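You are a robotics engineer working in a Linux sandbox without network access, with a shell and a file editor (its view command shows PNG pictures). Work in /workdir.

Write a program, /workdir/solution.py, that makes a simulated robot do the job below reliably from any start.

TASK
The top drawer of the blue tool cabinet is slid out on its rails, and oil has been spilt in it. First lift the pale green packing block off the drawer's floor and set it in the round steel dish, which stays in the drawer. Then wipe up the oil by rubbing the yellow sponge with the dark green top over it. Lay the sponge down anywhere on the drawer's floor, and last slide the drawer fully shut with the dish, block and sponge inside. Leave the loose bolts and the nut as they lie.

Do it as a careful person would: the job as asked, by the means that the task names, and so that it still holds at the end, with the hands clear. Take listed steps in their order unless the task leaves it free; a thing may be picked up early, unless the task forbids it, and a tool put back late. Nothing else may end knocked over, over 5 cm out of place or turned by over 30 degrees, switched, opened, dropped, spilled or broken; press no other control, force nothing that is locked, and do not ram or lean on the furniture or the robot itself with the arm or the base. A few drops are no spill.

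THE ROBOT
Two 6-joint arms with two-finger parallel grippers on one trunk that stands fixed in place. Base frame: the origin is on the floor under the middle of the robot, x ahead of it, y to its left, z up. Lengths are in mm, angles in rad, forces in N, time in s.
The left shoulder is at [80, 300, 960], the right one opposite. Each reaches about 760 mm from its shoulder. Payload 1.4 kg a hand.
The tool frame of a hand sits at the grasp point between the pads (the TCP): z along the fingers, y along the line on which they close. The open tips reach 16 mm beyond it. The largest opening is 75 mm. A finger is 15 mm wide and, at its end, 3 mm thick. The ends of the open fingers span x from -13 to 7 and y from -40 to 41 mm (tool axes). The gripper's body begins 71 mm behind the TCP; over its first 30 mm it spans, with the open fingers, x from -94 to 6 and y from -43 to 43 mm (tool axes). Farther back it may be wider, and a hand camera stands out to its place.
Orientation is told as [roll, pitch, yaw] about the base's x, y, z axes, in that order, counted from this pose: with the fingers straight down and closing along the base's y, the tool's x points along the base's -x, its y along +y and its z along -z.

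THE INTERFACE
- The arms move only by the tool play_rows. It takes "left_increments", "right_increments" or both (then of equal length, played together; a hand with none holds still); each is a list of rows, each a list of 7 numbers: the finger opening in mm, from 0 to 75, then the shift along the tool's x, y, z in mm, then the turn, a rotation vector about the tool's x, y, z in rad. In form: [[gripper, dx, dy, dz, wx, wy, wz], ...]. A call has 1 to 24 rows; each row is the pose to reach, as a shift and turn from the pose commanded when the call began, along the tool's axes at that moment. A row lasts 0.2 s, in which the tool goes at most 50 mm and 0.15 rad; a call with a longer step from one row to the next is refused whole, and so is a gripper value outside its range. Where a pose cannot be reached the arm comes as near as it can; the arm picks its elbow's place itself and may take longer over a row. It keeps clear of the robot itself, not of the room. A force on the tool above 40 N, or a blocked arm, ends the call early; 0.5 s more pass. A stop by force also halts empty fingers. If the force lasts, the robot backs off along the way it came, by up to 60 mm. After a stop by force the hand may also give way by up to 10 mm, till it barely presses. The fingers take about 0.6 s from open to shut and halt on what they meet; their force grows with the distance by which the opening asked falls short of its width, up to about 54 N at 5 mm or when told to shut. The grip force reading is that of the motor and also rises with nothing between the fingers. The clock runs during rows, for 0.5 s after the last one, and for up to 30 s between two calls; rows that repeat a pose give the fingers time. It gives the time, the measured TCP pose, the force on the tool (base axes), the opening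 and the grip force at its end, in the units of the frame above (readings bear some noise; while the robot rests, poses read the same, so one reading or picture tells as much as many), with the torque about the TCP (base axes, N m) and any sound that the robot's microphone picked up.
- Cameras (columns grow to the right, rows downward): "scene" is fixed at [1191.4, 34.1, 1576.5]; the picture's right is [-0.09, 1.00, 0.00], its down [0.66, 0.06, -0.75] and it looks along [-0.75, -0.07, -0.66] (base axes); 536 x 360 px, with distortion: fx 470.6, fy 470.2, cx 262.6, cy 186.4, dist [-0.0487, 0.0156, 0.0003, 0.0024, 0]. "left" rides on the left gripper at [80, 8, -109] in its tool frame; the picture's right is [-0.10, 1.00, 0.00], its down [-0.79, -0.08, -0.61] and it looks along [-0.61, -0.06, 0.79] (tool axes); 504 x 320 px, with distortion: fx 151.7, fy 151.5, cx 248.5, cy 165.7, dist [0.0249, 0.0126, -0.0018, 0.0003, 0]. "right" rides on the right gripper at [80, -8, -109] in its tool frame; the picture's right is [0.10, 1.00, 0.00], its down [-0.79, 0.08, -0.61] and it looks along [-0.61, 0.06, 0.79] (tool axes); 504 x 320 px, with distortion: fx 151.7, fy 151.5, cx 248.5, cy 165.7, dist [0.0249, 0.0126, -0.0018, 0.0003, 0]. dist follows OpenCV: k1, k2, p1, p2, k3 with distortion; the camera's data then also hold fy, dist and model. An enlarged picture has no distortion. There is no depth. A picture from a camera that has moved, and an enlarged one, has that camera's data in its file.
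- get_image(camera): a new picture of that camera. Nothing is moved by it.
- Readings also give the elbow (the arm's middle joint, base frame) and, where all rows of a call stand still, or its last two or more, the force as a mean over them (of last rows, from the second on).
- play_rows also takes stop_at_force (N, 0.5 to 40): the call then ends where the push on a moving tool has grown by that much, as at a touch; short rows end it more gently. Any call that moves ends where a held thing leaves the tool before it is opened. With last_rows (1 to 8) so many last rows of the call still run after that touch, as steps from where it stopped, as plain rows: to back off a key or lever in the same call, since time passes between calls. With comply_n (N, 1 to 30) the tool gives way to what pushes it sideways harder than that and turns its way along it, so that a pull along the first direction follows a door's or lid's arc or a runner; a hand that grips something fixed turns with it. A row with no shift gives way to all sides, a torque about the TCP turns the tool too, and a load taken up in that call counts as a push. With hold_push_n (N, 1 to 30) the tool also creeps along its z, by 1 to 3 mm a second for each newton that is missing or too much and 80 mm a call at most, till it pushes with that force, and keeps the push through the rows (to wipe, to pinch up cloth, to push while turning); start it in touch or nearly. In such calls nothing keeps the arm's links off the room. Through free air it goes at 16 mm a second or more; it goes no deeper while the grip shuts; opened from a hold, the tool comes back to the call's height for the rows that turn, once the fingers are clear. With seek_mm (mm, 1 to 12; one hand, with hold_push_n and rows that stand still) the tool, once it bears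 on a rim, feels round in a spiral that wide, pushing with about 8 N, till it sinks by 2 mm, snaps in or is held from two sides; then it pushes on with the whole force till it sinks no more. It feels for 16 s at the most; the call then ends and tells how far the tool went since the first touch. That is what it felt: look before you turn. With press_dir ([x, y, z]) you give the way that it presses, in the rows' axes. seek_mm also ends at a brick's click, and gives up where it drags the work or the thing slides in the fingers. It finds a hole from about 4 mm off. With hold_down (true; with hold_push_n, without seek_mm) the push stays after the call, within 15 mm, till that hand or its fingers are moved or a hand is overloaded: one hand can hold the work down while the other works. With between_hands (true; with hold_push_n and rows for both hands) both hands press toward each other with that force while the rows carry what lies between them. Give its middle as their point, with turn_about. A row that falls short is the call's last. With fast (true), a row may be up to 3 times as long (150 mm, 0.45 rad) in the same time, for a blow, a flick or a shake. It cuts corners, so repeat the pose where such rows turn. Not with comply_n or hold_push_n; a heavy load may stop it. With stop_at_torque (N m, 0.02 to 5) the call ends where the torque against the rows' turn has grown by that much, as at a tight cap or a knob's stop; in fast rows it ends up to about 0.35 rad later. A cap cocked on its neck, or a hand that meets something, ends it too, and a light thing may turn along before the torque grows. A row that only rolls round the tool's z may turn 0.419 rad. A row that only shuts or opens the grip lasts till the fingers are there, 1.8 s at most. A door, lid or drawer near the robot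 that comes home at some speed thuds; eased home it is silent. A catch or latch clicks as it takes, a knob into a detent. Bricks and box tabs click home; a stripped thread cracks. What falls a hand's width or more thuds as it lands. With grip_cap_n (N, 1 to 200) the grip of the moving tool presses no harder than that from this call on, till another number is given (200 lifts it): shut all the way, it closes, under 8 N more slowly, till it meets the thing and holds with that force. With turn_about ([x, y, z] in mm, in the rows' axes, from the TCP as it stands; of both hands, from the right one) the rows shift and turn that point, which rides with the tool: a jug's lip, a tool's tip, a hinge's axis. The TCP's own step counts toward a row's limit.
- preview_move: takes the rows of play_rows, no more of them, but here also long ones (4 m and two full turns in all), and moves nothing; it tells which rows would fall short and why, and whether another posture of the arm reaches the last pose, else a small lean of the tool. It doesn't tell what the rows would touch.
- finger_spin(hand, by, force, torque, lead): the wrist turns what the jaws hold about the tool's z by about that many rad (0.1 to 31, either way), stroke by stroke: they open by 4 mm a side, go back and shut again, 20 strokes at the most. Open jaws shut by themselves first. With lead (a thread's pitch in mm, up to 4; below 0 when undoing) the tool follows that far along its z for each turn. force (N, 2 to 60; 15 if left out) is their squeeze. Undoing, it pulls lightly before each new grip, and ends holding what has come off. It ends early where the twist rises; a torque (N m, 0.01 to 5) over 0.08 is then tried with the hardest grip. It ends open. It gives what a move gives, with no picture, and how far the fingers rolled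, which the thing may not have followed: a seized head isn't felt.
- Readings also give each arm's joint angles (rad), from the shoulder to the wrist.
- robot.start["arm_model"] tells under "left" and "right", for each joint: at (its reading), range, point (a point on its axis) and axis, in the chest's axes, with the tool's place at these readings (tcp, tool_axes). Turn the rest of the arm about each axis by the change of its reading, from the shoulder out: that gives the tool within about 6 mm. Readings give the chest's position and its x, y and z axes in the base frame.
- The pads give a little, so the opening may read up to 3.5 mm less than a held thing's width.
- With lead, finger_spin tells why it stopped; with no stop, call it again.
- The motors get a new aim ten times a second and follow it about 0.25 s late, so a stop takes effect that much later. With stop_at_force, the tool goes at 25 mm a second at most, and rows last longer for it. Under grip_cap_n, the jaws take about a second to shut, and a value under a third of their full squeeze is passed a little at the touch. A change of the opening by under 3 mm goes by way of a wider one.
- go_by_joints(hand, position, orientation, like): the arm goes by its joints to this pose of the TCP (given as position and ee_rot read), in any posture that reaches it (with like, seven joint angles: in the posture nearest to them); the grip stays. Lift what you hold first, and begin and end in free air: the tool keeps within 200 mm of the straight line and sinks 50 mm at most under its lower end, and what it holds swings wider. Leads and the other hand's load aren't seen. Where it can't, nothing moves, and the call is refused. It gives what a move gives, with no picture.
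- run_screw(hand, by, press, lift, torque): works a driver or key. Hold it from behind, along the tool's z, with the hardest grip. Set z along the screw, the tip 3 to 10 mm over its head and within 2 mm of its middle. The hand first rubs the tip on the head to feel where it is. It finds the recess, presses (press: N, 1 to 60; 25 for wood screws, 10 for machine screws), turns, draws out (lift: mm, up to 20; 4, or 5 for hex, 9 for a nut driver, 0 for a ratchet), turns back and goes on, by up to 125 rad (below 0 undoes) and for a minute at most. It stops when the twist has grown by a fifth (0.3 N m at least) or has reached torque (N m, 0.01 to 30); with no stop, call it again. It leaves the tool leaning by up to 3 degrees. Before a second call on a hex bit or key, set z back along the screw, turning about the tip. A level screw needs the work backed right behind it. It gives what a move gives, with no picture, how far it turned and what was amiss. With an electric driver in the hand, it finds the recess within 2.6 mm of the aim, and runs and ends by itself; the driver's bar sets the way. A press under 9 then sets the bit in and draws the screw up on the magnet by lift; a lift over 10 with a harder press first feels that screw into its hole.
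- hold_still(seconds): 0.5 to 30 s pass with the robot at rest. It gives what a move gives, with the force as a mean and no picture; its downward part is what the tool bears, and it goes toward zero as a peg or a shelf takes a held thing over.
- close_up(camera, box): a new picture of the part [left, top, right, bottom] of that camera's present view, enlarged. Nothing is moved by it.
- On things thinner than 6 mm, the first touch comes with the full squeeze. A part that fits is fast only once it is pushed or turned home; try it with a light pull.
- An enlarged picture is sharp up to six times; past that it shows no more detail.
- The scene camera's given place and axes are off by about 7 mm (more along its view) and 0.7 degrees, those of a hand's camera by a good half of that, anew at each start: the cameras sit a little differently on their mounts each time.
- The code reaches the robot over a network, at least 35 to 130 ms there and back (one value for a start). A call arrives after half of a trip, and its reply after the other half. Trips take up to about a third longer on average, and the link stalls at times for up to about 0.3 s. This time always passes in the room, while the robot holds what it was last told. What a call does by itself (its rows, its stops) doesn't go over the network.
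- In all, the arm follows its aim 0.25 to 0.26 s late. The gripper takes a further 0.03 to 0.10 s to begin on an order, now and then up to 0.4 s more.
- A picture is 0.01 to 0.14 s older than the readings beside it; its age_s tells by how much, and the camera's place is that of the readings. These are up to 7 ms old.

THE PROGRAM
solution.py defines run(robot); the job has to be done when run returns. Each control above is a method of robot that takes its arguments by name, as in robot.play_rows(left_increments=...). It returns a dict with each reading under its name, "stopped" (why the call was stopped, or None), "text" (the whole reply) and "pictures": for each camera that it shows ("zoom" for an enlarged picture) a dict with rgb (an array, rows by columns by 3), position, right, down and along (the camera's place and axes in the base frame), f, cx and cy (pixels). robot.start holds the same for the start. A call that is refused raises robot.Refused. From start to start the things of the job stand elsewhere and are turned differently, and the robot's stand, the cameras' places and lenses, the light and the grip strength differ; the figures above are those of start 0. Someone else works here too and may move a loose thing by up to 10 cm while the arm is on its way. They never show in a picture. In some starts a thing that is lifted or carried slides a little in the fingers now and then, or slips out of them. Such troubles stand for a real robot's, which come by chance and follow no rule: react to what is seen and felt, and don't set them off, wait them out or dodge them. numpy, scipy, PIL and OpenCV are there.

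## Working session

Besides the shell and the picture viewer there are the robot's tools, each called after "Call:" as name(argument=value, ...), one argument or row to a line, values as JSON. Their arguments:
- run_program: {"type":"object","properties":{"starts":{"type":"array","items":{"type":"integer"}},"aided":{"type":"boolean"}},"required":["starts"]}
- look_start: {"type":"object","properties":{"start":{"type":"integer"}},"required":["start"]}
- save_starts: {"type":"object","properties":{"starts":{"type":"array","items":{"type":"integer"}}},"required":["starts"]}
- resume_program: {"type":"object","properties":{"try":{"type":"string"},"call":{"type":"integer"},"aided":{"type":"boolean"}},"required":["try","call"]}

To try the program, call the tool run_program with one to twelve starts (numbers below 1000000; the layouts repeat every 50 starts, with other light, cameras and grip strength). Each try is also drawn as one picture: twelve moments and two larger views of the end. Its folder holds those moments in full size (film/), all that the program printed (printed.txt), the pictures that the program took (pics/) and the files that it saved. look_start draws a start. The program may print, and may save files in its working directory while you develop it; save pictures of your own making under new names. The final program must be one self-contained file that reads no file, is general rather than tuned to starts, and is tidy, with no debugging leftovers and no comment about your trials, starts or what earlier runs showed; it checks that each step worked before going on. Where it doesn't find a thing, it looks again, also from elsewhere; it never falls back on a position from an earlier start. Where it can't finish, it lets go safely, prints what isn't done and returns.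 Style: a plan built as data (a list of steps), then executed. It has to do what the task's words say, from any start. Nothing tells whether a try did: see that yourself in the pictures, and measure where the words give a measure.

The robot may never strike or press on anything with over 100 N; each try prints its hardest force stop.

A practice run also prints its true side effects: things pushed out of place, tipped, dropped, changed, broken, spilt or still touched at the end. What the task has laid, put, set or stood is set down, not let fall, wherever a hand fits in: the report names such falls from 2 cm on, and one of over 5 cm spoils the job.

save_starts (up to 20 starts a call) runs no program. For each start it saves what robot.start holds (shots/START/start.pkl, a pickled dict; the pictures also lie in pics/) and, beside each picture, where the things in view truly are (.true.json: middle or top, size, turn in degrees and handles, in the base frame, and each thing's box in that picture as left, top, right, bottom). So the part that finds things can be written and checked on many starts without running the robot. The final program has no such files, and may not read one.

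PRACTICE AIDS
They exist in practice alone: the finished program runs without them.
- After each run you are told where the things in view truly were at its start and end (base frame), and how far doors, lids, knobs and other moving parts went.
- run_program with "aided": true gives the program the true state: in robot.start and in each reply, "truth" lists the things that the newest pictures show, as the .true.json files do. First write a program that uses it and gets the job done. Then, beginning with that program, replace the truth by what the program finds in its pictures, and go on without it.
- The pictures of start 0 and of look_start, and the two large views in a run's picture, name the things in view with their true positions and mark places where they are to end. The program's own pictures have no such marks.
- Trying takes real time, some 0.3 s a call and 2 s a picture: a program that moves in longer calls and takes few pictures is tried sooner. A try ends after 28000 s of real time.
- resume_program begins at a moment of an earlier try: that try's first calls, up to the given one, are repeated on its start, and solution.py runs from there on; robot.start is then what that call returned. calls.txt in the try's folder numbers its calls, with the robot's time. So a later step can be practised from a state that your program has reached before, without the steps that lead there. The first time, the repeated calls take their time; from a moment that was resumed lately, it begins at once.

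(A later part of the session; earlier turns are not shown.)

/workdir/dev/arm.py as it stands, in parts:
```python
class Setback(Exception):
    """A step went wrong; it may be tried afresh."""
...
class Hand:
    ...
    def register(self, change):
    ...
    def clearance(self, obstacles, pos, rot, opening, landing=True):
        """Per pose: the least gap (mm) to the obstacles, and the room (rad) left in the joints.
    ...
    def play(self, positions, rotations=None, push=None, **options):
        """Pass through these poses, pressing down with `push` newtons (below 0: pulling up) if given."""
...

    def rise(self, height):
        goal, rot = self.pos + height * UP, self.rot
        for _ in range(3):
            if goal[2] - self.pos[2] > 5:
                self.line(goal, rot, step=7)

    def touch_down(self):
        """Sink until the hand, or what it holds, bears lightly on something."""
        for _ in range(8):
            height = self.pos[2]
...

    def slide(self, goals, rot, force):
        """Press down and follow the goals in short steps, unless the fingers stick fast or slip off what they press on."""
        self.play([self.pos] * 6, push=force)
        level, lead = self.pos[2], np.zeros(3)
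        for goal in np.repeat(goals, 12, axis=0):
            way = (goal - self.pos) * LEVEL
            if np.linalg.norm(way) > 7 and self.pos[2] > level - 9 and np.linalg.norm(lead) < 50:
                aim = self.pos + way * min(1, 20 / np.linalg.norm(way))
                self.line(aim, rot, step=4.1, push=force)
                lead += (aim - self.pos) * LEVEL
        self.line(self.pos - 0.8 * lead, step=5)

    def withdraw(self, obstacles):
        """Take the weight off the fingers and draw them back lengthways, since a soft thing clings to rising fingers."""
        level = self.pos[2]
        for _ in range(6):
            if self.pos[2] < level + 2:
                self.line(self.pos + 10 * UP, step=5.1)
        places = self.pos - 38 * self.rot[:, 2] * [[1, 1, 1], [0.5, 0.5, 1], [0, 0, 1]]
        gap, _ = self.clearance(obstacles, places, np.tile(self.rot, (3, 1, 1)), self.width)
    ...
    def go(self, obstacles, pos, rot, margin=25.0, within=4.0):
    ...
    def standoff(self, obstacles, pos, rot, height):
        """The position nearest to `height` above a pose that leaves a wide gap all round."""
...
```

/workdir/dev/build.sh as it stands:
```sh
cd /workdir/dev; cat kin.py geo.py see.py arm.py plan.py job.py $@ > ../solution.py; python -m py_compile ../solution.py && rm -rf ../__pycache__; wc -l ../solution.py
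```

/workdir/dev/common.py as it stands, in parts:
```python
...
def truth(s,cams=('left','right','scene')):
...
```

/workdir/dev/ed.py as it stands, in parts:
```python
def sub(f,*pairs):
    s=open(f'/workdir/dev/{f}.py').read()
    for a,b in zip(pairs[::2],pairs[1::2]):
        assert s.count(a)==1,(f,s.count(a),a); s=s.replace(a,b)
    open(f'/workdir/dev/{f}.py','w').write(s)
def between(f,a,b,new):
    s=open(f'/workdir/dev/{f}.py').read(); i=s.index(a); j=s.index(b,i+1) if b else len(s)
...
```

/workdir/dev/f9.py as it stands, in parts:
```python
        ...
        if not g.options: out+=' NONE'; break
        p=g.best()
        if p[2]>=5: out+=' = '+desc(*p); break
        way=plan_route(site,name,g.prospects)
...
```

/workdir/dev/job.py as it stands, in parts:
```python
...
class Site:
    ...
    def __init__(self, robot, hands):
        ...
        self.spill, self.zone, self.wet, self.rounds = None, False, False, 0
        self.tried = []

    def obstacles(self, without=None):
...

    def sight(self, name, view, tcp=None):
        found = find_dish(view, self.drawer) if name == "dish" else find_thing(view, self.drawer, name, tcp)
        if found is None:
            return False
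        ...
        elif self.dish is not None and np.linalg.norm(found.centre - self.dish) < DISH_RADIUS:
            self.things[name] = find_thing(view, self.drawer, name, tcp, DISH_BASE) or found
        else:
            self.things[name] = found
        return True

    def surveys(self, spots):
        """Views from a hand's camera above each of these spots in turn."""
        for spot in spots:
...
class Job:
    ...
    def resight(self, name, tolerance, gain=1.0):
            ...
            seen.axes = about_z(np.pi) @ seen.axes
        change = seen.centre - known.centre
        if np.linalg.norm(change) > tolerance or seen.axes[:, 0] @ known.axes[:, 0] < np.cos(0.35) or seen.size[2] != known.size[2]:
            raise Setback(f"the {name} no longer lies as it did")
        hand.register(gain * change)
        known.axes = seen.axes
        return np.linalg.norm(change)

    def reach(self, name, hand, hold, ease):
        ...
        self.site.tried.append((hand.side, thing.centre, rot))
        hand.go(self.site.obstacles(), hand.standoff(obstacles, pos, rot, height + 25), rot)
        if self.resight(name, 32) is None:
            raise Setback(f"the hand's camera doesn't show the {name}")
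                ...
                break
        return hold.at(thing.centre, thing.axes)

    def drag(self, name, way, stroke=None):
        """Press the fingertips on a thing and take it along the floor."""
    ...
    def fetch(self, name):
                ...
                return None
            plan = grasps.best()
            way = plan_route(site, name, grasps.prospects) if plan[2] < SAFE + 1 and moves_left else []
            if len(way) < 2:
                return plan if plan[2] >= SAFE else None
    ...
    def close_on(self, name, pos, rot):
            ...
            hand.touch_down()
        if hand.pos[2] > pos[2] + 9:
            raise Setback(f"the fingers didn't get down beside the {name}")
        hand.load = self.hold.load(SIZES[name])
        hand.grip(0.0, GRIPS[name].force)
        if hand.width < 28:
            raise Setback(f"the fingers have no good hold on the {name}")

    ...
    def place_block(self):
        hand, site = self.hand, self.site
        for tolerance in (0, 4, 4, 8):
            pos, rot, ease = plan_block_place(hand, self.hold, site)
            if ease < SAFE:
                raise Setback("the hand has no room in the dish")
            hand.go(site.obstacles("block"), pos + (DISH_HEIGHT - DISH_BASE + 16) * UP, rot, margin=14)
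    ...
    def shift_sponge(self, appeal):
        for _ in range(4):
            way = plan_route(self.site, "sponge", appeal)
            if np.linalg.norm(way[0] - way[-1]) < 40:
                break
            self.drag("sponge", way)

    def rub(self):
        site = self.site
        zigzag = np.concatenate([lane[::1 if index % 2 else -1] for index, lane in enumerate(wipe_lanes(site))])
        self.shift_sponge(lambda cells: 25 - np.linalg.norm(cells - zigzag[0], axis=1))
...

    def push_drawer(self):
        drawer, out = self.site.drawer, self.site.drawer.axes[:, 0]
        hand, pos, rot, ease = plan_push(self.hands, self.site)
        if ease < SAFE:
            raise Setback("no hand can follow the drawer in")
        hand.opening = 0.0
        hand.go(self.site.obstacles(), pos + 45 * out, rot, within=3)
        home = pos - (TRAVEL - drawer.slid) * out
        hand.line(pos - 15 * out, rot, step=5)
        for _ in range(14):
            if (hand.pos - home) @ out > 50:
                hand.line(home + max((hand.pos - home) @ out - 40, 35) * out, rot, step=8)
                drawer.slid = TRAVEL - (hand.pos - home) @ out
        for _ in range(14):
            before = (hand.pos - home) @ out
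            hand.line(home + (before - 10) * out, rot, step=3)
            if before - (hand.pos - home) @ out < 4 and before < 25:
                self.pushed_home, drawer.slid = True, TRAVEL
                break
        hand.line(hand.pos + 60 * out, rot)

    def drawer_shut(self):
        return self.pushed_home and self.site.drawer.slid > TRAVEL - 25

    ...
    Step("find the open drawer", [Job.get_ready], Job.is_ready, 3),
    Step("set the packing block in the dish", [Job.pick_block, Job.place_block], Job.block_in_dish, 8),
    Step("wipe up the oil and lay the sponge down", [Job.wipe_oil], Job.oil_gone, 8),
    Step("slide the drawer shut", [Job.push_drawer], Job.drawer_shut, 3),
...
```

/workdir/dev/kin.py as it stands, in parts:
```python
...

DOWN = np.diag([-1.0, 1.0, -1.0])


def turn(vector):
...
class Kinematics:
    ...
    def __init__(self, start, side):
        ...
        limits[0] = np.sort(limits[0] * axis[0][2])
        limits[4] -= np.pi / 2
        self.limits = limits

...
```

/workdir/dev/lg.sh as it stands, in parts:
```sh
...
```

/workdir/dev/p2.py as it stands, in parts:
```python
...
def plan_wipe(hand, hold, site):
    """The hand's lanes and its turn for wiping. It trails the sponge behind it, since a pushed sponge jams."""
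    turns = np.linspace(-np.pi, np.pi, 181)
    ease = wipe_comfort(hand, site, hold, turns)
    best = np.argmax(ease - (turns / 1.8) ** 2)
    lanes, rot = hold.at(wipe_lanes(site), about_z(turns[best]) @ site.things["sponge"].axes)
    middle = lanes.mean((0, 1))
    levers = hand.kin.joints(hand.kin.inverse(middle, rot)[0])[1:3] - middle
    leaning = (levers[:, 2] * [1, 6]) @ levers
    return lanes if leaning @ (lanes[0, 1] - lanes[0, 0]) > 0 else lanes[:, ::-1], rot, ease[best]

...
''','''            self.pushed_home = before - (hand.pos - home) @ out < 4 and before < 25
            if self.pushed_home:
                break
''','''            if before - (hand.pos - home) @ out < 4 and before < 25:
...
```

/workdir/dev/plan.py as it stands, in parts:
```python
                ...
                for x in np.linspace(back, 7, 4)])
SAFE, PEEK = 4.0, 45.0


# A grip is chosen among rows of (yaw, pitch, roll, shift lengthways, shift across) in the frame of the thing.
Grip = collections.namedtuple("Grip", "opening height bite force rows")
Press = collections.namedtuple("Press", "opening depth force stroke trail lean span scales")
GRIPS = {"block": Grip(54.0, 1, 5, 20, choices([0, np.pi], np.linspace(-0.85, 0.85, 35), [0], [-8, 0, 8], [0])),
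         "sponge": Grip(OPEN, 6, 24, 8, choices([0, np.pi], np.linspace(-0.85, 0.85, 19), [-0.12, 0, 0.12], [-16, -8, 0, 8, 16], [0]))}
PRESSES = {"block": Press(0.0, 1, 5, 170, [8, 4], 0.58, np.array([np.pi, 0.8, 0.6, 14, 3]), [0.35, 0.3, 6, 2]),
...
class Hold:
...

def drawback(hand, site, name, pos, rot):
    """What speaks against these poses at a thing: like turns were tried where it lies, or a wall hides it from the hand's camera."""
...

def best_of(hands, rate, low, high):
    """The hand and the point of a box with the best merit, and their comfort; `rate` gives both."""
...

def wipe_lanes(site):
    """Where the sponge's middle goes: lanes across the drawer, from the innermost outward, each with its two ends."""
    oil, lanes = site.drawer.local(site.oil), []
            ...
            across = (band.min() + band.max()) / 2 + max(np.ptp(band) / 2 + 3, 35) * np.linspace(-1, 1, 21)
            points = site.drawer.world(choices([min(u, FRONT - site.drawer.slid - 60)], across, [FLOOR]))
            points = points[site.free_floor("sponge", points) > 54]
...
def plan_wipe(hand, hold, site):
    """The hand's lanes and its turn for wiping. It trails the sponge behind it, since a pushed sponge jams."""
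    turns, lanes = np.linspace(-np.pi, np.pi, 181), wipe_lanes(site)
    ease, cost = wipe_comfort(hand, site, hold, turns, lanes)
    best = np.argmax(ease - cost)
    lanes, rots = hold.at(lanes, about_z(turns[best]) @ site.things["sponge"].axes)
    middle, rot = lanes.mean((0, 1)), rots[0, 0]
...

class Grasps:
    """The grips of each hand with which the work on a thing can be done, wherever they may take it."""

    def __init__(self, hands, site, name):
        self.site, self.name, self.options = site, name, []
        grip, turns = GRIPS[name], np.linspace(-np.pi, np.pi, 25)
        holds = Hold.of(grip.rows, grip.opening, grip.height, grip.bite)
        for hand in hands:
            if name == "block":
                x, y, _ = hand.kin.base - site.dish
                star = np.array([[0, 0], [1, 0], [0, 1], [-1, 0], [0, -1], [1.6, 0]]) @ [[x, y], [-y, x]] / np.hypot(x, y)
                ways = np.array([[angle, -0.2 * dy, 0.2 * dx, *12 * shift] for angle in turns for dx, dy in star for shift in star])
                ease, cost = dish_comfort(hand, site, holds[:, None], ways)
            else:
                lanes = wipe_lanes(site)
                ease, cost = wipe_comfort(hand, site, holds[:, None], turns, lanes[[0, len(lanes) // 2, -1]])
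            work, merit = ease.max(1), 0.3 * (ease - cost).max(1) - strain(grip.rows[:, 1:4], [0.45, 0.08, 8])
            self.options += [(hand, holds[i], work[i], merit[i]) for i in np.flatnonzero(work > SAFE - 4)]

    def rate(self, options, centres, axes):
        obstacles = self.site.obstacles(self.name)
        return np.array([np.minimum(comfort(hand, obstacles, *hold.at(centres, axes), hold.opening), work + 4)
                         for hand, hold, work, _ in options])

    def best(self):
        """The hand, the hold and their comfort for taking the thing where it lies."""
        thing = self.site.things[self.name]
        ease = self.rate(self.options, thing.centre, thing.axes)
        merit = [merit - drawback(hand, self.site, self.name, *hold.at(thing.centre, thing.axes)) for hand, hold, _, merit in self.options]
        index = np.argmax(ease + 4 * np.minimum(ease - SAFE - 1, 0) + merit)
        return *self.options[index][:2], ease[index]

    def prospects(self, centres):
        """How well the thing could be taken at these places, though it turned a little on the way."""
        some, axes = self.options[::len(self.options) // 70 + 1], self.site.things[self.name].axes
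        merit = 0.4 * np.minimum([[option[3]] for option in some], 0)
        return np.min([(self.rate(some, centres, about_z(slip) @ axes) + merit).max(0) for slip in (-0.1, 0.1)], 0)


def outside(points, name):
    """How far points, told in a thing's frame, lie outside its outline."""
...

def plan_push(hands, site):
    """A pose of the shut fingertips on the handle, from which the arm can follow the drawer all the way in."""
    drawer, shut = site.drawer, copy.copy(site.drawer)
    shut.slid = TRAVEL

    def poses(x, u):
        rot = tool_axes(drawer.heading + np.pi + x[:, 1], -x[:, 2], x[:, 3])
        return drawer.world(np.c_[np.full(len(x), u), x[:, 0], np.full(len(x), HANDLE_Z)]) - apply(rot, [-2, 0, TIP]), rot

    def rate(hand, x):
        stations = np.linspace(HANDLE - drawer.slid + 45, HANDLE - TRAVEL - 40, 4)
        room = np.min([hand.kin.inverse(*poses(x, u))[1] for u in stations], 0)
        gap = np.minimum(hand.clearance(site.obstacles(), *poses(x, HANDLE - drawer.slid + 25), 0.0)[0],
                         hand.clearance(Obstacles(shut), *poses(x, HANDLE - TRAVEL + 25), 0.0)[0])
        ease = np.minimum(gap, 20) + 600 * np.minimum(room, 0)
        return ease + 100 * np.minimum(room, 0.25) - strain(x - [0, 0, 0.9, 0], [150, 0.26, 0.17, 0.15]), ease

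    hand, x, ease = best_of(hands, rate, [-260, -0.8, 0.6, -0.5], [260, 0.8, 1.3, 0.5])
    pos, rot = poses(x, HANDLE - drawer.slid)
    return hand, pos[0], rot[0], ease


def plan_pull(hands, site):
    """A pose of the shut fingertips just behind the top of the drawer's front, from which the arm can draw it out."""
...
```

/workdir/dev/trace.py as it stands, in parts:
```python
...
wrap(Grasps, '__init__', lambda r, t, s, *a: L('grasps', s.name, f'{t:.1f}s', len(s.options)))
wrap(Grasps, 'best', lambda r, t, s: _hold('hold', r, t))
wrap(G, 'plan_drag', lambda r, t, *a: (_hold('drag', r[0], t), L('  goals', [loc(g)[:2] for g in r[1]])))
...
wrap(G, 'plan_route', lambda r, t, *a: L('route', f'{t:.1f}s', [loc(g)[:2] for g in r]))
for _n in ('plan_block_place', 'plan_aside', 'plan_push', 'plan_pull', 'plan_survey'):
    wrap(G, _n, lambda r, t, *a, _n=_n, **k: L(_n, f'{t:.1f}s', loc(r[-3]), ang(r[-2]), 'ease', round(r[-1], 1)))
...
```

```bash
cd /workdir/dev; python - <<'E'
from ed import *
sub('kin','''        limits[4] -= np.pi / 2
''','''        limits[2, 1] = min(limits[2, 1], TIGHTEST_ELBOW)
        limits[4] -= np.pi / 2
''','''DOWN = np.diag([-1.0, 1.0, -1.0])
''','''DOWN = np.diag([-1.0, 1.0, -1.0])
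TIGHTEST_ELBOW = 2.8
''')
between('plan','def plan_push(','def plan_pull(','''def plan_push(hands, site):
    """A hand, and its poses with the shut fingertips on the handle for any distance that the drawer has slid in."""
    drawer, shut = site.drawer, copy.copy(site.drawer)
    shut.slid = TRAVEL

    def poses(x, slid):
        rot = tool_axes(drawer.heading + np.pi + x[:, 1], -x[:, 2] - x[:, 4] * slid / TRAVEL, x[:, 3])
        return drawer.world(np.outer(x[:, 0], [0, 1, 0]) + [HANDLE - slid, 0, HANDLE_Z]) - apply(rot, [-2, 0, TIP]), rot

    def rate(hand, x):
        room = np.min([hand.kin.inverse(*poses(x, slid))[1] for slid in np.linspace(drawer.slid - 45, TRAVEL + 40, 6)], 0)
        gap = np.min([hand.clearance(obstacles, *poses(x, slid), 0.0)[0] for obstacles, slid in
                      ((site.obstacles(), drawer.slid - 45), (site.obstacles(), drawer.slid - 25), (Obstacles(shut), TRAVEL - 25))], 0)
        ease = np.minimum(gap, 20) + 600 * np.minimum(room, 0)
        stale = staleness(hand, site, drawer.origin, poses(x, 0)[1])
        return ease + 100 * np.minimum(room, 0.25) - strain(x - [0, 0, 0.9, 0, 0], [150, 0.26, 0.17, 0.15, 0.15]) - 6 * stale, ease

    hand, x, ease = best_of(hands, rate, [-260, -0.8, 0.6, -0.5, 0], [260, 0.8, 1.3, 0.5, 0.45])
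    return hand, lambda slid: [part[0] for part in poses(x, slid)], ease


''')
between('plan','def drawback(','def best_of(','''def staleness(hand, site, place, rot):
    """How often a hand has already tried to work at a place with turns like these."""
    return sum(np.maximum(1 - np.linalg.norm(rot - tried, axis=(-2, -1)) / 0.5, 0) for side, centre, tried in site.tried
               if side == hand.side and np.linalg.norm(centre - place) < 20)


def drawback(hand, site, name, pos, rot):
    """What speaks against these poses at a thing: they were tried before, or a wall hides it from the hand's camera."""
    thing, drawer = site.things[name], site.drawer
    eye = drawer.local(pos + 55 * UP + apply(rot, CAMERA))[..., None, :]
    top = drawer.local(thing.world(choices([-0.3, 0.3], [-0.3, 0.3], [1]) * thing.size))
    hidden = blocked(eye, top, drawer.boxes()[:len(SLIDING) + 1]).mean(-1)
    return 6 * staleness(hand, site, thing.centre, rot) + 20 * np.maximum(hidden - 0.25, 0)


''')
between('job','    def push_drawer(','    def drawer_shut(','''    def push_drawer(self):
        """Push on the handle, slowly at the first touch and at the last, until the drawer goes no farther."""
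        drawer, out = self.site.drawer, self.site.drawer.axes[:, 0]
        hand, pose_at, ease = plan_push(self.hands, self.site)
        if ease < SAFE:
            raise Setback("no hand can follow the drawer in")
        self.site.tried.append((hand.side, drawer.origin, pose_at(0)[1]))
        hand.opening, first, home = 0.0, drawer.slid, pose_at(TRAVEL)[0]
        hand.go(self.site.obstacles(), *pose_at(first - 45), within=3)
        for _ in range(30):
            slid = TRAVEL - (hand.pos - home) @ out
            stride = np.clip(TRAVEL - 35 - slid, 10, 40)
            pos, rot = pose_at(slid + stride)
            astray = np.clip((hand.pos - pos) @ drawer.axes, [0, -9, -9], [0, 9, 9])
            hand.line(pos + drawer.axes @ astray, rot, step=5 if slid < first + 10 else 1 + stride / 5)
            gain = TRAVEL - (hand.pos - home) @ out - slid
            self.pushed_home = slid > TRAVEL - 25 and gain < 4
            drawer.slid = TRAVEL if self.pushed_home else np.clip(slid + gain, first, TRAVEL)
            if self.pushed_home or gain < 0.1 * stride > 3:
                break
        hand.line(hand.pos + 60 * out, hand.rot)

''')
sub('trace',"for _n in ('plan_block_place', 'plan_aside', 'plan_push', 'plan_pull', 'plan_survey'):","wrap(G, 'plan_push', lambda r, t, *a: L('plan_push', r[0].side, loc(r[1](0)[0]), ang(r[1](0)[1]), ang(r[1](375)[1]), 'ease', round(r[2], 1)))\nfor _n in ('plan_block_place', 'plan_aside', 'plan_pull', 'plan_survey'):")
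E
cat > z11.py <<'E'
from lib import *
for s in (10,12,0,1,2,4,11,26,35):
  job,site,H=setup(s)
  d=site.drawer
  hand,f,ease=plan_push(H,site)
  for sl in (-45,415):
    p,rot=f(sl); q,room=hand.kin.inverse(p,rot)
    print(s,hand.side,d.local(p).round(),p.round(),'tilt',deg(np.arccos(-rot[2,2])).round(),'dir',rot[:,2].round(2),'q',q.round(2),'room',room.round(2),'cam',(p+rot@[86,0,-120]).round(),round(ease))
E
python z11.py; grep -A45 plan_push ../runs/043_start57/log.txt | cut -c1-130
```

```text
10 left [314. -61. 920.] [292. 151. 920.] tilt 53.0 dir [ 0.8   0.06 -0.6 ] q [-0.92 -0.36  2.55  0.31  0.74 -0.59] room 0.21 cam [144. 153. 923.] 20
10 left [-144.  -62.  912.] [750. 152. 912.] tilt 83.0 dir [ 0.99 -0.   -0.11] q [-0.28  1.05  1.2  -0.56  0.27  0.09] room 0.21 cam [621. 163. 841.] 20
12 left [314. -62. 920.] [292. 152. 920.] tilt 53.0 dir [ 0.79  0.07 -0.6 ] q [-0.93 -0.36  2.55  0.33  0.74 -0.61] room 0.21 cam [145. 152. 925.] 20
12 left [-144.  -62.  912.] [750. 152. 912.] tilt 82.0 dir [ 0.99  0.01 -0.14] q [-0.28  1.05  1.19 -0.53  0.29  0.08] room 0.21 cam [619. 162. 844.] 20
0 left [ 312. -163.  920.] [ 241. -108.  920.] tilt 53.0 dir [ 0.78  0.17 -0.6 ] q [-1.4   0.69  1.27  1.25  0.93 -1.77] room 0.25 cam [ 100. -150.  924.] 20
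0 left [-148. -163.  920.] [566. 217. 920.] tilt 53.0 dir [ 0.78  0.17 -0.6 ] q [-0.25  0.4   1.83  0.03  0.37 -0.41] room 0.69 cam [425. 175. 923.] 20
1 left [313. -97. 920.] [287. -85. 920.] tilt 53.0 dir [ 0.76  0.26 -0.6 ] q [-1.28  0.69  1.26  1.25  0.93 -1.76] room 0.25 cam [ 151. -142.  923.] 20
1 left [-147.  -97.  920.] [613. 241. 920.] tilt 54.0 dir [ 0.76  0.26 -0.59] q [-0.2   0.57  1.58  0.13  0.42 -0.45] room 0.48 cam [477. 183. 922.] 20
2 right [312. 143. 920.] [241. 109. 920.] tilt 53.0 dir [ 0.78 -0.17 -0.6 ] q [ 1.39  0.69  1.26  1.25 -0.92  1.77] room 0.25 cam [100. 151. 925.] 20
2 right [-148.  143.  920.] [ 567. -217.  920.] tilt 53.0 dir [ 0.78 -0.17 -0.6 ] q [ 0.25  0.41  1.8   0.05 -0.37  0.42] room 0.67 cam [ 425. -174.  924.] 20
4 left [ 313. -196.  920.] [288. -85. 920.] tilt 53.0 dir [ 0.76  0.26 -0.6 ] q [-1.28  0.69  1.26  1.25  0.93 -1.77] room 0.25 cam [ 152. -144.  924.] 20
4 left [-147. -196.  920.] [613. 240. 920.] tilt 54.0 dir [ 0.77  0.27 -0.58] q [-0.2   0.57  1.58  0.12  0.43 -0.46] room 0.48 cam [478. 181. 920.] 20
11 left [ 313. -146.  920.] [288. -85. 920.] tilt 54.0 dir [ 0.76  0.26 -0.59] q [-1.29  0.7   1.26  1.25  0.94 -1.77] room 0.25 cam [ 152. -142.  922.] 20
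11 left [-147. -146.  920.] [613. 240. 920.] tilt 54.0 dir [ 0.76  0.26 -0.59] q [-0.2   0.57  1.59  0.12  0.42 -0.45] room 0.48 cam [477. 183. 922.] 20
26 right [313.  77. 920.] [287.  84. 920.] tilt 53.0 dir [ 0.76 -0.26 -0.6 ] q [ 1.28  0.69  1.27  1.25 -0.93  1.76] room 0.25 cam [151. 142. 924.] 20
26 right [-147.   77.  920.] [ 613. -241.  920.] tilt 53.0 dir [ 0.76 -0.26 -0.6 ] q [ 0.2   0.57  1.56  0.15 -0.42  0.45] room 0.46 cam [ 477. -183.  923.] 20
35 right [314. 111. 920.] [334. -10. 920.] tilt 53.0 dir [ 0.66 -0.44 -0.61] q [ 1.08  0.55  1.48  1.24 -0.91  1.77] room 0.25 cam [212.  74. 924.] 20
35 right [-146.  111.  919.] [ 659. -335.  919.] tilt 56.0 dir [ 0.68 -0.46 -0.57] q [ 0.05  0.76  1.26  0.25 -0.52  0.43] room 0.25 cam [ 537. -250.  916.] 20
[451] plan_push 1.0s [268, -100, 125] tilt 53 roll -5 ease 20.0
[460]    play l 22   [317, -105, 130] err [4, -5, 5] w 0.0 F [1, 1, 0] 
[461]    play l 2   [315, -101, 125] err [2, -1, 0] w 0.0 F [-1, 6, -1] 
[464]    play l 13   [270, -98, 118] err [17, 2, -7] w 0.0 F [-3, -7, 0] 
[466]    play l 6   [232, -97, 118] err [2, 3, -6] w 0.0 F [-2, -6, -4] 
[467]    play l 6   [196, -100, 126] err [3, 0, 1] w 0.0 F [0, -4, -3] 
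[469]    play l 6   [153, -101, 128] err [-3, -1, 3] w 0.0 F [-3, -2, -4] 
[471]    play l 6   [113, -101, 128] err [0, -1, 3] w 0.0 F [0, -7, -1] 
[473]    play l 6   [72, -101, 129] err [-1, -1, 4] w 0.0 F [-3, -2, -2] 
[474]    play l 6   [33, -102, 130] err [1, -2, 5] w 0.0 F [-4, -2, -2] 
[476]    play l 6   [-10, -105, 136] err [-3, -5, 11] w 0.0 F [-6, -1, 0] 
[478]    play l 6   [-58, -103, 136] err [-8, -3, 11] w 0.0 F [-6, -1, 1] 
[480]    play l 6   [-75, -102, 135] err [-7, -2, 10] w 0.0 F [-8, 1, 4] 
[481]    play l 5   [-91, -99, 128] err [-7, 1, 3] w 0.0 F [-5, 0, 1] 
[483]    play l 4   [-97, -104, 108] err [4, -4, -17] w 0.0 F [-3, 1, 0] heard: click 
[485]    play l 7   [-98, -103, 112] err [9, -3, -13] w 0.0 F [-4, -1, -2] 
[486]    play l 4   [-50, -99, 113] err [-12, 4, 1] w 0.0 F [4, 0, 0] 
[488]    play l 8   [-48, -99, 159] err [2, 0, -4] w 0.0 F [-2, 1, -4] 
[492]    play l 16   [14, -423, 245] err [3, 3, 9] w 0.0 F [3, -2, 0] 
[492]  view 28 scene
[492]  slid 375.0
[492] PRINT The job is done.
```

```bash
cd /workdir/dev; python - <<'E'
from ed import *
sub('job','''            if self.pushed_home or gain < 0.1 * stride > 3:
''','''            if self.pushed_home:
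''')
# A, E: grasps in chunks; dish reach
between('plan','class Grasps:','def outside(','''class Grasps:
    """The grips of each hand with which the work on a thing can be done, wherever they may take it."""

    def __init__(self, hands, site, name):
        self.site, self.name, self.options = site, name, []
        grip, turns = GRIPS[name], np.linspace(-np.pi, np.pi, 25)
        holds = Hold.of(grip.rows, grip.opening, grip.height, grip.bite)
        for hand in hands:
            if name == "block":
                x, y, _ = hand.kin.base - site.dish
                star = np.array([[0, 0], [1, 0], [0, 1], [-1, 0], [0, -1], [1.6, 0]]) @ [[x, y], [-y, x]] / np.hypot(x, y)
                ways = np.array([[angle, -0.2 * dy, 0.2 * dx, *12 * shift] for angle in turns for dx, dy in star for shift in star])
            else:
                lanes = wipe_lanes(site, WIPE_MARGINS[-1])
                lanes = lanes[[0, len(lanes) // 2, -1]]
            for index, awkward in enumerate(strain(grip.rows[:, 1:4], [0.45, 0.08, 8])):
                hold = holds[index]
                ease, cost = dish_comfort(hand, site, hold, ways) if name == "block" else wipe_comfort(hand, site, hold, turns, lanes)
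                if ease.max() > SAFE - 8:
                    self.options.append((hand, hold, ease.max(), 0.3 * (ease - cost).max() - awkward))

    def rate(self, options, centres, axes):
        """The comfort of taking the thing with each grip, and the lesser of that and the comfort of working with it."""
        obstacles = self.site.obstacles(self.name)
        taking = np.array([comfort(hand, obstacles, *hold.at(centres, axes), hold.opening) for hand, hold, _, _ in options])
        return taking, np.minimum(taking.T, [work - WORK_RESERVE[self.name] for _, _, work, _ in options]).T

    def best(self):
        """The hand, the hold and their comfort for taking the thing where it lies, and whether that is good enough."""
        thing = self.site.things[self.name]
        taking, ease = self.rate(self.options, thing.centre, thing.axes)
        merit = [merit - drawback(hand, self.site, self.name, *hold.at(thing.centre, thing.axes)) for hand, hold, _, merit in self.options]
        index = np.argmax(ease + 2 * np.minimum(ease - SAFE - 1, 0) + 6 * np.minimum(taking - SAFE - 1, 0) + merit)
        return (*self.options[index][:2], taking[index]), ease[index] > SAFE + 1

    def prospects(self, centres):
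        """How well the thing could be taken at these places, though it turned a little on the way."""
        some, axes = self.options[::len(self.options) // 70 + 1], self.site.things[self.name].axes
        merit = 0.4 * np.minimum([[option[3]] for option in some], 0)
        return np.min([(self.rate(some, centres, about_z(slip) @ axes)[1] + merit).max(0) for slip in (-0.1, 0.1)], 0)


''')
sub('plan','''SAFE, PEEK = 4.0, 45.0
''','''SAFE, PEEK = 4.0, 45.0
WORK_RESERVE = {"block": 2, "sponge": -4}
WIPE_MARGINS = (60, 70, 80)
''',
'''def wipe_lanes(site):
    """Where the sponge's middle goes: lanes across the drawer, from the innermost outward, each with its two ends."""''',
'''def wipe_lanes(site, margin):
    """Where the sponge's middle goes: the ends of lanes across the drawer, outward up to a margin from its front."""''',
'FRONT - site.drawer.slid - 60)], across','FRONT - site.drawer.slid - margin)], across',
'''    turns, lanes = np.linspace(-np.pi, np.pi, 181), wipe_lanes(site)
    ease, cost = wipe_comfort(hand, site, hold, turns, lanes)
    best = np.argmax(ease - cost)
''','''    turns = np.linspace(-np.pi, np.pi, 181)
    for margin in WIPE_MARGINS:
        lanes = wipe_lanes(site, margin)
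        ease, cost = wipe_comfort(hand, site, hold, turns, lanes)
        best = np.argmax(ease - cost)
        if ease[best] > SAFE:
            break
''')
sub('job','enumerate(wipe_lanes(site))','enumerate(wipe_lanes(site, WIPE_MARGINS[0]))',
'''            plan = grasps.best()
            way = plan_route(site, name, grasps.prospects) if plan[2] < SAFE + 1 and moves_left else []
''','''            plan, roomy = grasps.best()
            way = plan_route(site, name, grasps.prospects) if moves_left and not roomy else []
''',
'''        for tolerance in (0, 4, 4, 8):
            pos, rot, ease = plan_block_place(hand, self.hold, site)
            if ease < SAFE:
''','''        for _ in range(4):
            pos, rot, _ = plan_block_place(hand, self.hold, site)
            gap, room = hand.clearance(site.obstacles("block"), pos + 4 * UP, rot, 48.0)
            if gap < SAFE - 3 or room < -0.08:
''',
'''        if hand.pos[2] > pos[2] + 9:
''','''        if hand.pos[2] > pos[2] + 14:
''',
'''        if hand.width < 28:
''','''        if hand.width < GRIPS[name].width:
''',
'Job.block_in_dish, 8)','Job.block_in_dish, 12)','Job.oil_gone, 8)','Job.oil_gone, 10)',
# C
'''        self.tried = []
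''','''        self.tried, self.disputed = [], {}
''',
'''            self.things[name] = find_thing(view, self.drawer, name, tcp, DISH_BASE) or found
        else:
            self.things[name] = found
''','''            self.things[name] = find_thing(view, self.drawer, name, tcp, DISH_BASE) or found
        elif name in self.disputed and np.linalg.norm(found.centre - self.disputed[name][0]) < 6:
            self.things[name] = self.disputed[name][1]
        else:
            self.things[name] = found
            self.disputed.pop(name, None)
''',
'''        if np.linalg.norm(change) > tolerance or seen.axes[:, 0] @ known.axes[:, 0] < np.cos(0.35) or seen.size[2] != known.size[2]:
            raise Setback(f"the {name} no longer lies as it did")
''','''        if np.linalg.norm(change) > tolerance or seen.axes[:, 0] @ known.axes[:, 0] < np.cos(0.35) or seen.size[2] != known.size[2]:
            if np.linalg.norm(change) < 50:
                self.site.disputed[name] = self.site.disputed.get(name, [known.centre])[0], seen
            raise Setback(f"the {name} no longer lies as it did")
''',
'''        hand.go(self.site.obstacles(), hand.standoff(obstacles, pos, rot, height + 25), rot)
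''','''        hand.go(self.site.obstacles(), hand.standoff(obstacles, pos, rot, height + 28), rot)
''',
'''                break
        return hold.at(thing.centre, thing.axes)
''','''                break
        self.site.disputed.pop(name, None)
        return hold.at(thing.centre, thing.axes)
''')
sub('plan','"opening height bite force rows"','"opening height bite force width rows"','Grip(54.0, 1, 5, 20, choices','Grip(54.0, 1, 5, 20, 33, choices','Grip(OPEN, 6, 24, 8, choices','Grip(OPEN, 6, 24, 8, 28, choices')
# D
between('arm','    def rise(','    def touch_down(','''    def rise(self, height):
        """Go straight up, at first in short steps, since a joint that sticks makes the hand swerve."""
        start, rot = self.pos, self.rot
        for _ in range(8):
            risen = self.pos[2] - start[2]
            if risen < height - 4:
                self.line(start + min(risen + max(risen, 8), height) * UP, rot, step=7)

''')
between('arm','    def slide(','    def withdraw(','''    def slide(self, goals, rot, force):
        """Press down and follow the goals in short steps, unless the fingers stick fast or slip off what they press on."""
        self.play([self.pos] * 6, push=force)
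        level, lead = self.pos[2], np.zeros(3)
        for goal in np.repeat(self.kin.within_reach(np.array(goals), rot), 12, axis=0):
            way = (goal - self.pos) * LEVEL
            if np.linalg.norm(way) > 7 and self.pos[2] > level - 9 and np.linalg.norm(lead) < 50:
                aim = self.kin.within_reach(self.pos + way * min(1, 20 / np.linalg.norm(way)), rot)
                self.line(aim, rot, step=4.1, push=force)
                lead += (aim - self.pos) * LEVEL
        end, steps = self.pos, int(np.linalg.norm(lead) / 12)
        for _ in range(steps):
            if (end - self.pos) @ lead < 3 * np.linalg.norm(lead):
                self.line(self.pos - 0.8 * lead / steps, step=5)

''')
sub('arm','''        level = self.pos[2]
        for _ in range(6):
            if self.pos[2] < level + 2:
                self.line(self.pos + 10 * UP, step=5.1)
''','''        start, rot = self.pos, self.rot
        for _ in range(7):
            if self.pos[2] < start[2] + 2:
                self.line(start * LEVEL + (self.pos[2] + 8) * UP, rot, step=4.1)
''')
sub('trace',"wrap(Grasps, 'best', lambda r, t, s: _hold('hold', r, t))","wrap(Grasps, 'best', lambda r, t, s: _hold('hold' + '!?'[not r[1]], r[0], t))")
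s=open('f9.py').read().replace("p=g.best()","p,ok=g.best()").replace("if p[2]>=5:","if ok:"); open('f9.py','w').write(s)
E
sh build.sh trace.py; export OMP_NUM_THREADS=1; (/usr/bin/time -v python f9.py block '[35,34,11,48,27]' 2>&1 | grep -E "^ ?[0-9]+ |Maximum res|Error|line" ) & python f9.py sponge '[35,34,11,48,27]'; wait
```

```text
1660 ../solution.py
bash: line 398: /usr/bin/time: No such file or directory
35 139,140 61 | r e15 t16 r-1 119,130 89,130 69,120 = r e15 t38 r0 32s
34 55,221 -64 = r e13 t28 r7 10s
11 123,177 45 | r e15 t51 r1 103,107 93,87 | r e15 t43 r11 49,-1 = l e9 t44 r7 47s
48 133,191 -80 | r e8 t51 r-2 123,171 123,141 113,121 113,91 112,88 = l e12 t38 r-7 28s
27 48,242 51 | r e15 t0 r-0 58,212 58,142 = l e15 t38 r0 29s
```

```bash
cd /workdir/dev; python - <<'E'
from ed import *
between('job','        change = seen.centre - known.centre\n','        hand.register(gain','''        change = seen.centre - known.centre
        alike = seen.axes[:, 0] @ known.axes[:, 0] > np.cos(0.35) and seen.size[2] == known.size[2]
        if not alike and np.linalg.norm(change) < 50:
            self.site.disputed[name] = self.site.disputed.get(name, [known.centre])[0], seen
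        if not alike or np.linalg.norm(change) > tolerance:
            raise Setback(f"the {name} no longer lies as it did")
''')
sub('job','''    def sight(self, name, view, tcp=None):
''','''    def sight(self, name, view, tcp=None):
        """Note where a view shows a thing. If that hasn't moved since a closer look disputed how it lies, the closer look holds."""
''')
s=open('f9.py').read()+"import resource; print('MB',resource.getrusage(resource.RUSAGE_SELF).ru_maxrss//1024)\n"; open('f9.py','w').write(s)
E
sh build.sh trace.py; export OMP_NUM_THREADS=1; python f9.py block '[35,34,11,48,27]' & python mock.py 12; wait; tail -32 /tmp/mock12/log.txt | cut -c1-120
```

```text
1662 ../solution.py
The job is done.
12 calls 183 38s {'slid': 375, 'wiped': 8}
35 146,-52 24 | r e15 t33 r12 136,-62 109,-74 dry 8/8 | r e5 t35 r21 69,-94 49,-94 19,-74 -11,-14 -11,26 -1,46 -1,55 dry 12/12 | r e15 t13 r12 -11,85 -61,135 dry 23/23 STAY r e14 t40 r0 41s
34 136,-54 -46 | r e15 t33 r16 136,-84 116,-94 46,-64 16,-44 -4,-4 -4,40 dry -6/-6 | r e15 t7 r-5 6,60 46,100 dry 17/16 = l e14 t40 r0 32s
11 140,-69 -90 | l e15 t22 r-10 140,-79 130,-89 120,-89 dry 7/7 = l e13 t11 r0 21s
48 152,-59 33 | l e15 t25 r-20 62,-99 22,-79 dry 21/11 = l e15 t6 r0 21s
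27 148,-74 -29 | r e5 t38 r20 118,-94 103,-94 dry 15/11 | l e15 t33 r-16 93,-94 13,-54 -7,-14 -7,26 1,41 dry 14/13 = l e14 t37 r0 34s
MB 148
[161]  view 21 scene
[161]  slid 0.0
[161]  find dish [94, -218, 0]
[161]  find block ([94, -221, 0], -86, '')
[161]  find block ([94, -221, 0], -86, '')
[161]  find sponge ([12, 103, 0], 63, '')
[161] plan_push left [269, -68, 125] tilt 55 roll 6 tilt 79 roll 6 ease 20.0
[162]    play l 12   [314, -68, 125] err [0, 0, 0] w 0.0 F [0, 0, 0] 
[163]    play l 9   [272, -68, 125] err [0, 0, 0] w 0.0 F [0, 0, 0] 
[164]    play l 9   [231, -68, 125] err [0, 0, 0] w 0.0 F [0, 0, 0] 
[165]    play l 5   [189, -68, 125] err [0, 0, 0] w 0.0 F [0, 0, 0] 
[166]    play l 5   [148, -68, 125] err [0, 0, 0] w 0.0 F [0, 0, 0] 
[167]    play l 5   [108, -68, 125] err [0, 0, 0] w 0.0 F [0, 0, 0] 
[168]    play l 5   [67, -68, 125] err [0, 0, 0] w 0.0 F [0, 0, 0] 
[169]    play l 5   [27, -68, 125] err [0, 0, 0] w 0.0 F [0, 0, 0] 
[170]    play l 5   [-13, -68, 125] err [0, 0, 0] w 0.0 F [0, 0, 0] 
[171]    play l 5   [-53, -68, 125] err [0, 0, 0] w 0.0 F [0, 0, 0] 
[172]    play l 4   [-69, -68, 125] err [0, 0, 0] w 0.0 F [0, 0, 0] 
[173]    play l 4   [-79, -68, 125] err [0, 0, 0] w 0.0 F [0, 0, 0] 
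[174]    play l 4   [-89, -68, 125] err [0, 0, 0] w 0.0 F [0, 0, 0] 
[175]    play l 4   [-99, -68, 125] err [0, 0, 0] w 0.0 F [0, 0, 0] 
[176]    play l 4   [-106, -68, 125] err [4, 0, 0] w 0.0 F [0, 0, 0] 
[177]    play l 4   [-106, -68, 125] err [10, 0, 0] w 0.0 F [0, 0, 0] 
[178]    play l 4   [-46, -68, 125] err [0, 0, 0] w 0.0 F [0, 0, 0] 
[179]    play l 2   [-46, -68, 133] err [0, 0, 0] w 0.0 F [0, 0, 0] 
[180]    play l 2   [-46, -68, 141] err [0, 0, 0] w 0.0 F [0, 0, 0] 
[181]    play l 3   [-46, -68, 157] err [0, 0, 0] w 0.0 F [0, 0, 0] 
[182]    play l 3   [-46, -68, 175] err [0, 0, 0] w 0.0 F [0, 0, 0] 
[183]    play l 21   [328, -284, 236] err [0, 0, 0] w 0.0 F [0, 0, 0] 
[183]  view 22 scene
[183]  slid 375
[183] PRINT The job is done.
```

```bash
cd /workdir/dev; cat > z12.py <<'E'
from lib import *
for s in range(50):
    job,site,H=setup(s); T=truth(s); C=np.array(T['sponge']['corners']); l=site.drawer.local(C)
    if l[:,0].max()>194 or abs(l[:,1]).max()>293: print(s, site.drawer.local(site.things['sponge'].centre).round()[:2], lyaw(site,site.things['sponge'].axes), l.round().astype(int).tolist(), {k:v for k,v in T['sponge'].items() if k not in('corners','box')})
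E
python z12.py | cut -c1-330; for r in 040_start1 040_start41; do echo $r; cat ../runs/$r/printed.txt | head; sh lg.sh $r 30 140 "slid|view" | head -60; done
```

```text
1 [159. 200.] 33 [[105, 198, 823], [139, 150, 824], [221, 203, 824], [178, 250, 799]] {'name': 'sponge', 'centre': [606.0, -186.0, 811.0], 'top_z': 827.0}
9 [167. 201.] -74 [[126, 235, 824], [151, 149, 823], [205, 161, 805], [184, 252, 798]] {'name': 'sponge', 'centre': [601.0, -192.0, 811.0], 'top_z': 827.0}
12 [ 37. 242.] -63 [[-10, 268, 798], [31, 188, 798], [84, 216, 798], [43, 296, 824]] {'name': 'sponge', 'centre': [569.0, -152.0, 811.0], 'top_z': 826.0}
18 [127. 256.] 62 [[80, 231, 824], [133, 202, 799], [175, 281, 799], [122, 310, 824]] {'name': 'sponge', 'centre': [668.0, -203.0, 812.0], 'top_z': 828.0}
27 [ 48. 242.] 51 [[-4, 227, 824], [42, 188, 798], [100, 258, 798], [53, 296, 812]] {'name': 'sponge', 'centre': [358.0, -148.0, 811.0], 'top_z': 826.0}
29 [ 96. 266.] 27 [[42, 272, 824], [69, 219, 824], [149, 260, 799], [122, 313, 813]] {'name': 'sponge', 'centre': [510.0, -176.0, 811.0], 'top_z': 828.0}
37 [133. 255.] 55 [[83, 235, 824], [133, 201, 823], [184, 274, 824], [134, 309, 798]] {'name': 'sponge', 'centre': [663.0, -206.0, 811.0], 'top_z': 827.0}
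41 [174. 223.] 72 [[134, 187, 823], [193, 173, 798], [221, 260, 814], [156, 274, 823]] {'name': 'sponge', 'centre': [612.0, -284.0, 811.0], 'top_z': 827.0}
43 [132. 255.] 32 [[78, 257, 824], [110, 206, 823], [186, 254, 799], [155, 305, 824]] {'name': 'sponge', 'centre': [664.0, -206.0, 811.0], 'top_z': 827.0}
040_start1
A [201, 198, 15] right e2 tilt 54 roll -18 [26, -10] z 12 w 8.5 [164, 207, 16]
  arc [-48, -14, 76] w 7.8 F [2, 0, -10] [174, 203, 51] 
7/82/-11 -1/90/-17 -0/84/-26 -4/59/1rce on the 2/80/-12 -2/79/-16 [165, 208, 50]
-4/72/-15 -13/86/-25 -9/66/-0rce on the -8/83/-11 -10/71/-9 -16/76/-16 [169, 202, 53]
-15/87/-15 -19/89/-21 -16/64/0rce on the -17/72/-12 -18/71/-11 -18/91/-18 [172, 198, 54]
-23/76/-14 -21/91/-21 -22/89/-19 -21/64/-8rce on the -15/78/-12 -19/66/-12 [173, 198, 49]
[173, 198, 49]
[32] r 17 [174,170,197] err [1,-4,4] w 69.9 F [5,3,2] 
[33] r 2 [173,173,192] err [0,-1,-1] w 69.9 F [-10,-7,-3] 
[33] find sponge ([155,203,0],35,'')
[33] register right [6.7,-3.3,0.0] [6.7,-3.3,0.0]
[37] r 18 [132,183,82] err [1,0,2] w 69.9 F [-13,-7,0] 
[38] r 3 [129,183,70] err [-2,1,2] w 69.9 F [-1,-1,2] 
[39] r 1 [136,181,52] err [5,-1,-16] w 69.9 F [7,5,0] 
[40] r 4 [131,183,67] err [0,1,-1] w 69.9 F [10,6,0] 
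[40] find sponge ([162,196,0],35,'')
[40] register right [-2.7,-2.9,0.0] [4.0,-6.1,0.0]
[42] r 1 [131,182,70] err [0,-1,2] w 69.9 F [14,9,0] 
[42] find sponge ([159,195,0],36,'')
[42] register right [-0.7,-0.0,0.0] [3.3,-6.2,0.0]
[44] r 6 [129,182,45] err [-2,0,5] w 69.9 F [2,2,0] 
[45] r 3 [129,183,38] err [-2,1,6] w 69.9 F [1,2,1] 
[46] r 2 [129,183,36] err [-2,1,4] w 69.9 F [3,2,2] 
[47] r 1 [130,182,36] err [-1,0,4] w 69.9 F [-8,-5,2] 
[48] r 1 [130,182,31] err [-1,0,-1] w 69.9 F [-6,-4,3] 
[50] r 7 push [129,184,30] err [-1,1,-1] w 69.9 F [6,5,4] 
[52] r 8 push [128,184,29] err [-1,0,-2] w 69.9 F [-5,-1,9] 
[55] r 6 g200 [136,190,28] err [8,7,-1] w 8.5 F [1,2,7] 
[56] r 6 g200 [136,190,28] err [0,0,0] w 8.5 F [0,2,7] 
[56] PRINT A [201,198,15] right e2 tilt 54 roll -18 [26,-10] z 12 w 8.5 [164,207,16]
[60] r 10 [139,188,37] err [3,-2,-28] w 8.3 F [-6,-4,2] 
[64] r 16 [145,186,61] err [9,-5,-39] w 8.3 F [-2,-1,-5] 
[68] r 17 [153,184,91] err [11,-7,-34] w 7.8 F [-1,-2,-10] 
[68] PRINT arc [-48,-14,76] w 7.8 F [2,0,-10] [174,203,51] 
[88] PRINT 7/82/-11 -1/90/-17 -0/84/-26 -4/59/1rce on the 2/80/-12 -2/79/-16 [165,208,50]
[99] PRINT -4/72/-15 -13/86/-25 -9/66/-0rce on the -8/83/-11 -10/71/-9 -16/76/-16 [169,202,53]
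[109] PRINT -15/87/-15 -19/89/-21 -16/64/0rce on the -17/72/-12 -18/71/-11 -18/91/-18 [172,198,54]
[116] PRINT -23/76/-14 -21/91/-21 -22/89/-19 -21/64/-8rce on the -15/78/-12 -19/66/-12 [173,198,49]
[116] PRINT [173,198,49]
040_start41
A [201, 263, 15] right e4 tilt 56 roll -27 [29, -14] z 9 w 6.5 [170, 220, 16]
  arc [-28, -65, 61] w 5.8 F [-1, 2, -16] [176, 218, 37] 
-47/54/-16 -39/55/-17 -40/40/-3orce on th -46/45/-10 -41/45/-14 -42/46/-17 [163, 225, 25]
-37/50/-14 -37/51/-14 -40/45/-5orce on th -43/48/-11 -40/52/-16 -43/62/-17 [163, 227, 32]
-43/55/-20 -43/57/-15 -44/49/-5rce on the -47/48/-10 -43/54/-16 -47/61/-25 [164, 225, 31]
-47/48/-4rce on the -48/51/-11 -46/60/-19 -45/68/-23 -48/50/-7rce on the -48/58/-13 [169, 224, 31]
[169, 224, 31]
[30] r 1 [187,179,192] err [-1,-1,-1] w 50.0 F [-5,-3,-2] 
[30] find sponge ([170,209,0],75,'')
[30] register right [-7.8,18.0,0.0] [-7.8,18.0,0.0]
[34] r 17 [154,201,82] err [0,4,2] w 50.0 F [-13,-7,0] 
[35] r 1 [152,196,79] err [-2,0,-1] w 50.0 F [3,1,2] 
[36] r 3 [155,196,62] err [2,-1,-6] w 50.0 F [4,2,0] 
[37] r 2 [156,197,62] err [2,0,-6] w 50.0 F [-5,-2,-1] 
[38] r 2 [153,196,67] err [0,-1,-1] w 50.0 F [2,1,-2] 
[38] find sponge ([173,230,0],77,'')
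[38] register right [4.0,1.3,0.0] [-3.7,19.3,0.0]
[39] r 2 [154,196,68] err [0,0,0] w 50.0 F [-5,-3,-1] 
[39] find sponge ([175,234,0],79,'')
[39] register right [3.8,-2.1,0.0] [0.1,17.2,0.0]
[40] r 2 [153,194,69] err [-2,-1,1] w 50.0 F [7,4,0] 
[41] r 1 [154,195,68] err [-1,-1,0] w 50.0 F [7,4,-1] 
[41] find sponge ([179,228,0],77,'')
[41] register right [-0.7,-1.0,0.0] [-0.6,16.1,0.0]
[43] r 6 [151,195,55] err [-3,-1,15] w 50.0 F [-2,-1,2] 
[45] r 5 [153,196,33] err [-1,0,1] w 50.0 F [-6,-3,3] 
[46] r 7 push [153,198,27] err [-1,2,-6] w 50.0 F [-1,1,4] 
[48] r 7 push [152,199,26] err [0,0,-1] w 50.0 F [-1,0,5] 
[51] r 8 push [151,199,26] err [-1,1,-1] w 50.0 F [-2,2,8] 
[53] r 6 g200 [159,202,25] err [8,2,-1] w 6.3 F [-5,0,8] 
[54] r 6 g200 [159,202,25] err [0,0,0] w 6.5 F [-6,0,7] 
[54] PRINT A [201,263,15] right e4 tilt 56 roll -27 [29,-14] z 9 w 6.5 [170,220,16]
[57] r 11 [162,199,32] err [3,-2,-33] w 6.3 F [0,1,2] 
[62] r 18 [166,195,53] err [7,-7,-47] w 5.9 F [1,-1,-8] 
[66] r 19 [173,197,76] err [9,-11,-49] w 5.8 F [2,-1,-16] 
[66] PRINT arc [-28,-65,61] w 5.8 F [-1,2,-16] [176,218,37] 
[88] PRINT -47/54/-16 -39/55/-17 -40/40/-3orce on th -46/45/-10 -41/45/-14 -42/46/-17 [163,225,25]
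[106] PRINT -37/50/-14 -37/51/-14 -40/45/-5orce on th -43/48/-11 -40/52/-16 -43/62/-17 [163,227,32]
[121] PRINT -43/55/-20 -43/57/-15 -44/49/-5rce on the -47/48/-10 -43/54/-16 -47/61/-25 [164,225,31]
[133] PRINT -47/48/-4rce on the -48/51/-11 -46/60/-19 -45/68/-23 -48/50/-7rce on the -48/58/-13 [169,224,31]
[133] PRINT [169,224,31]
```

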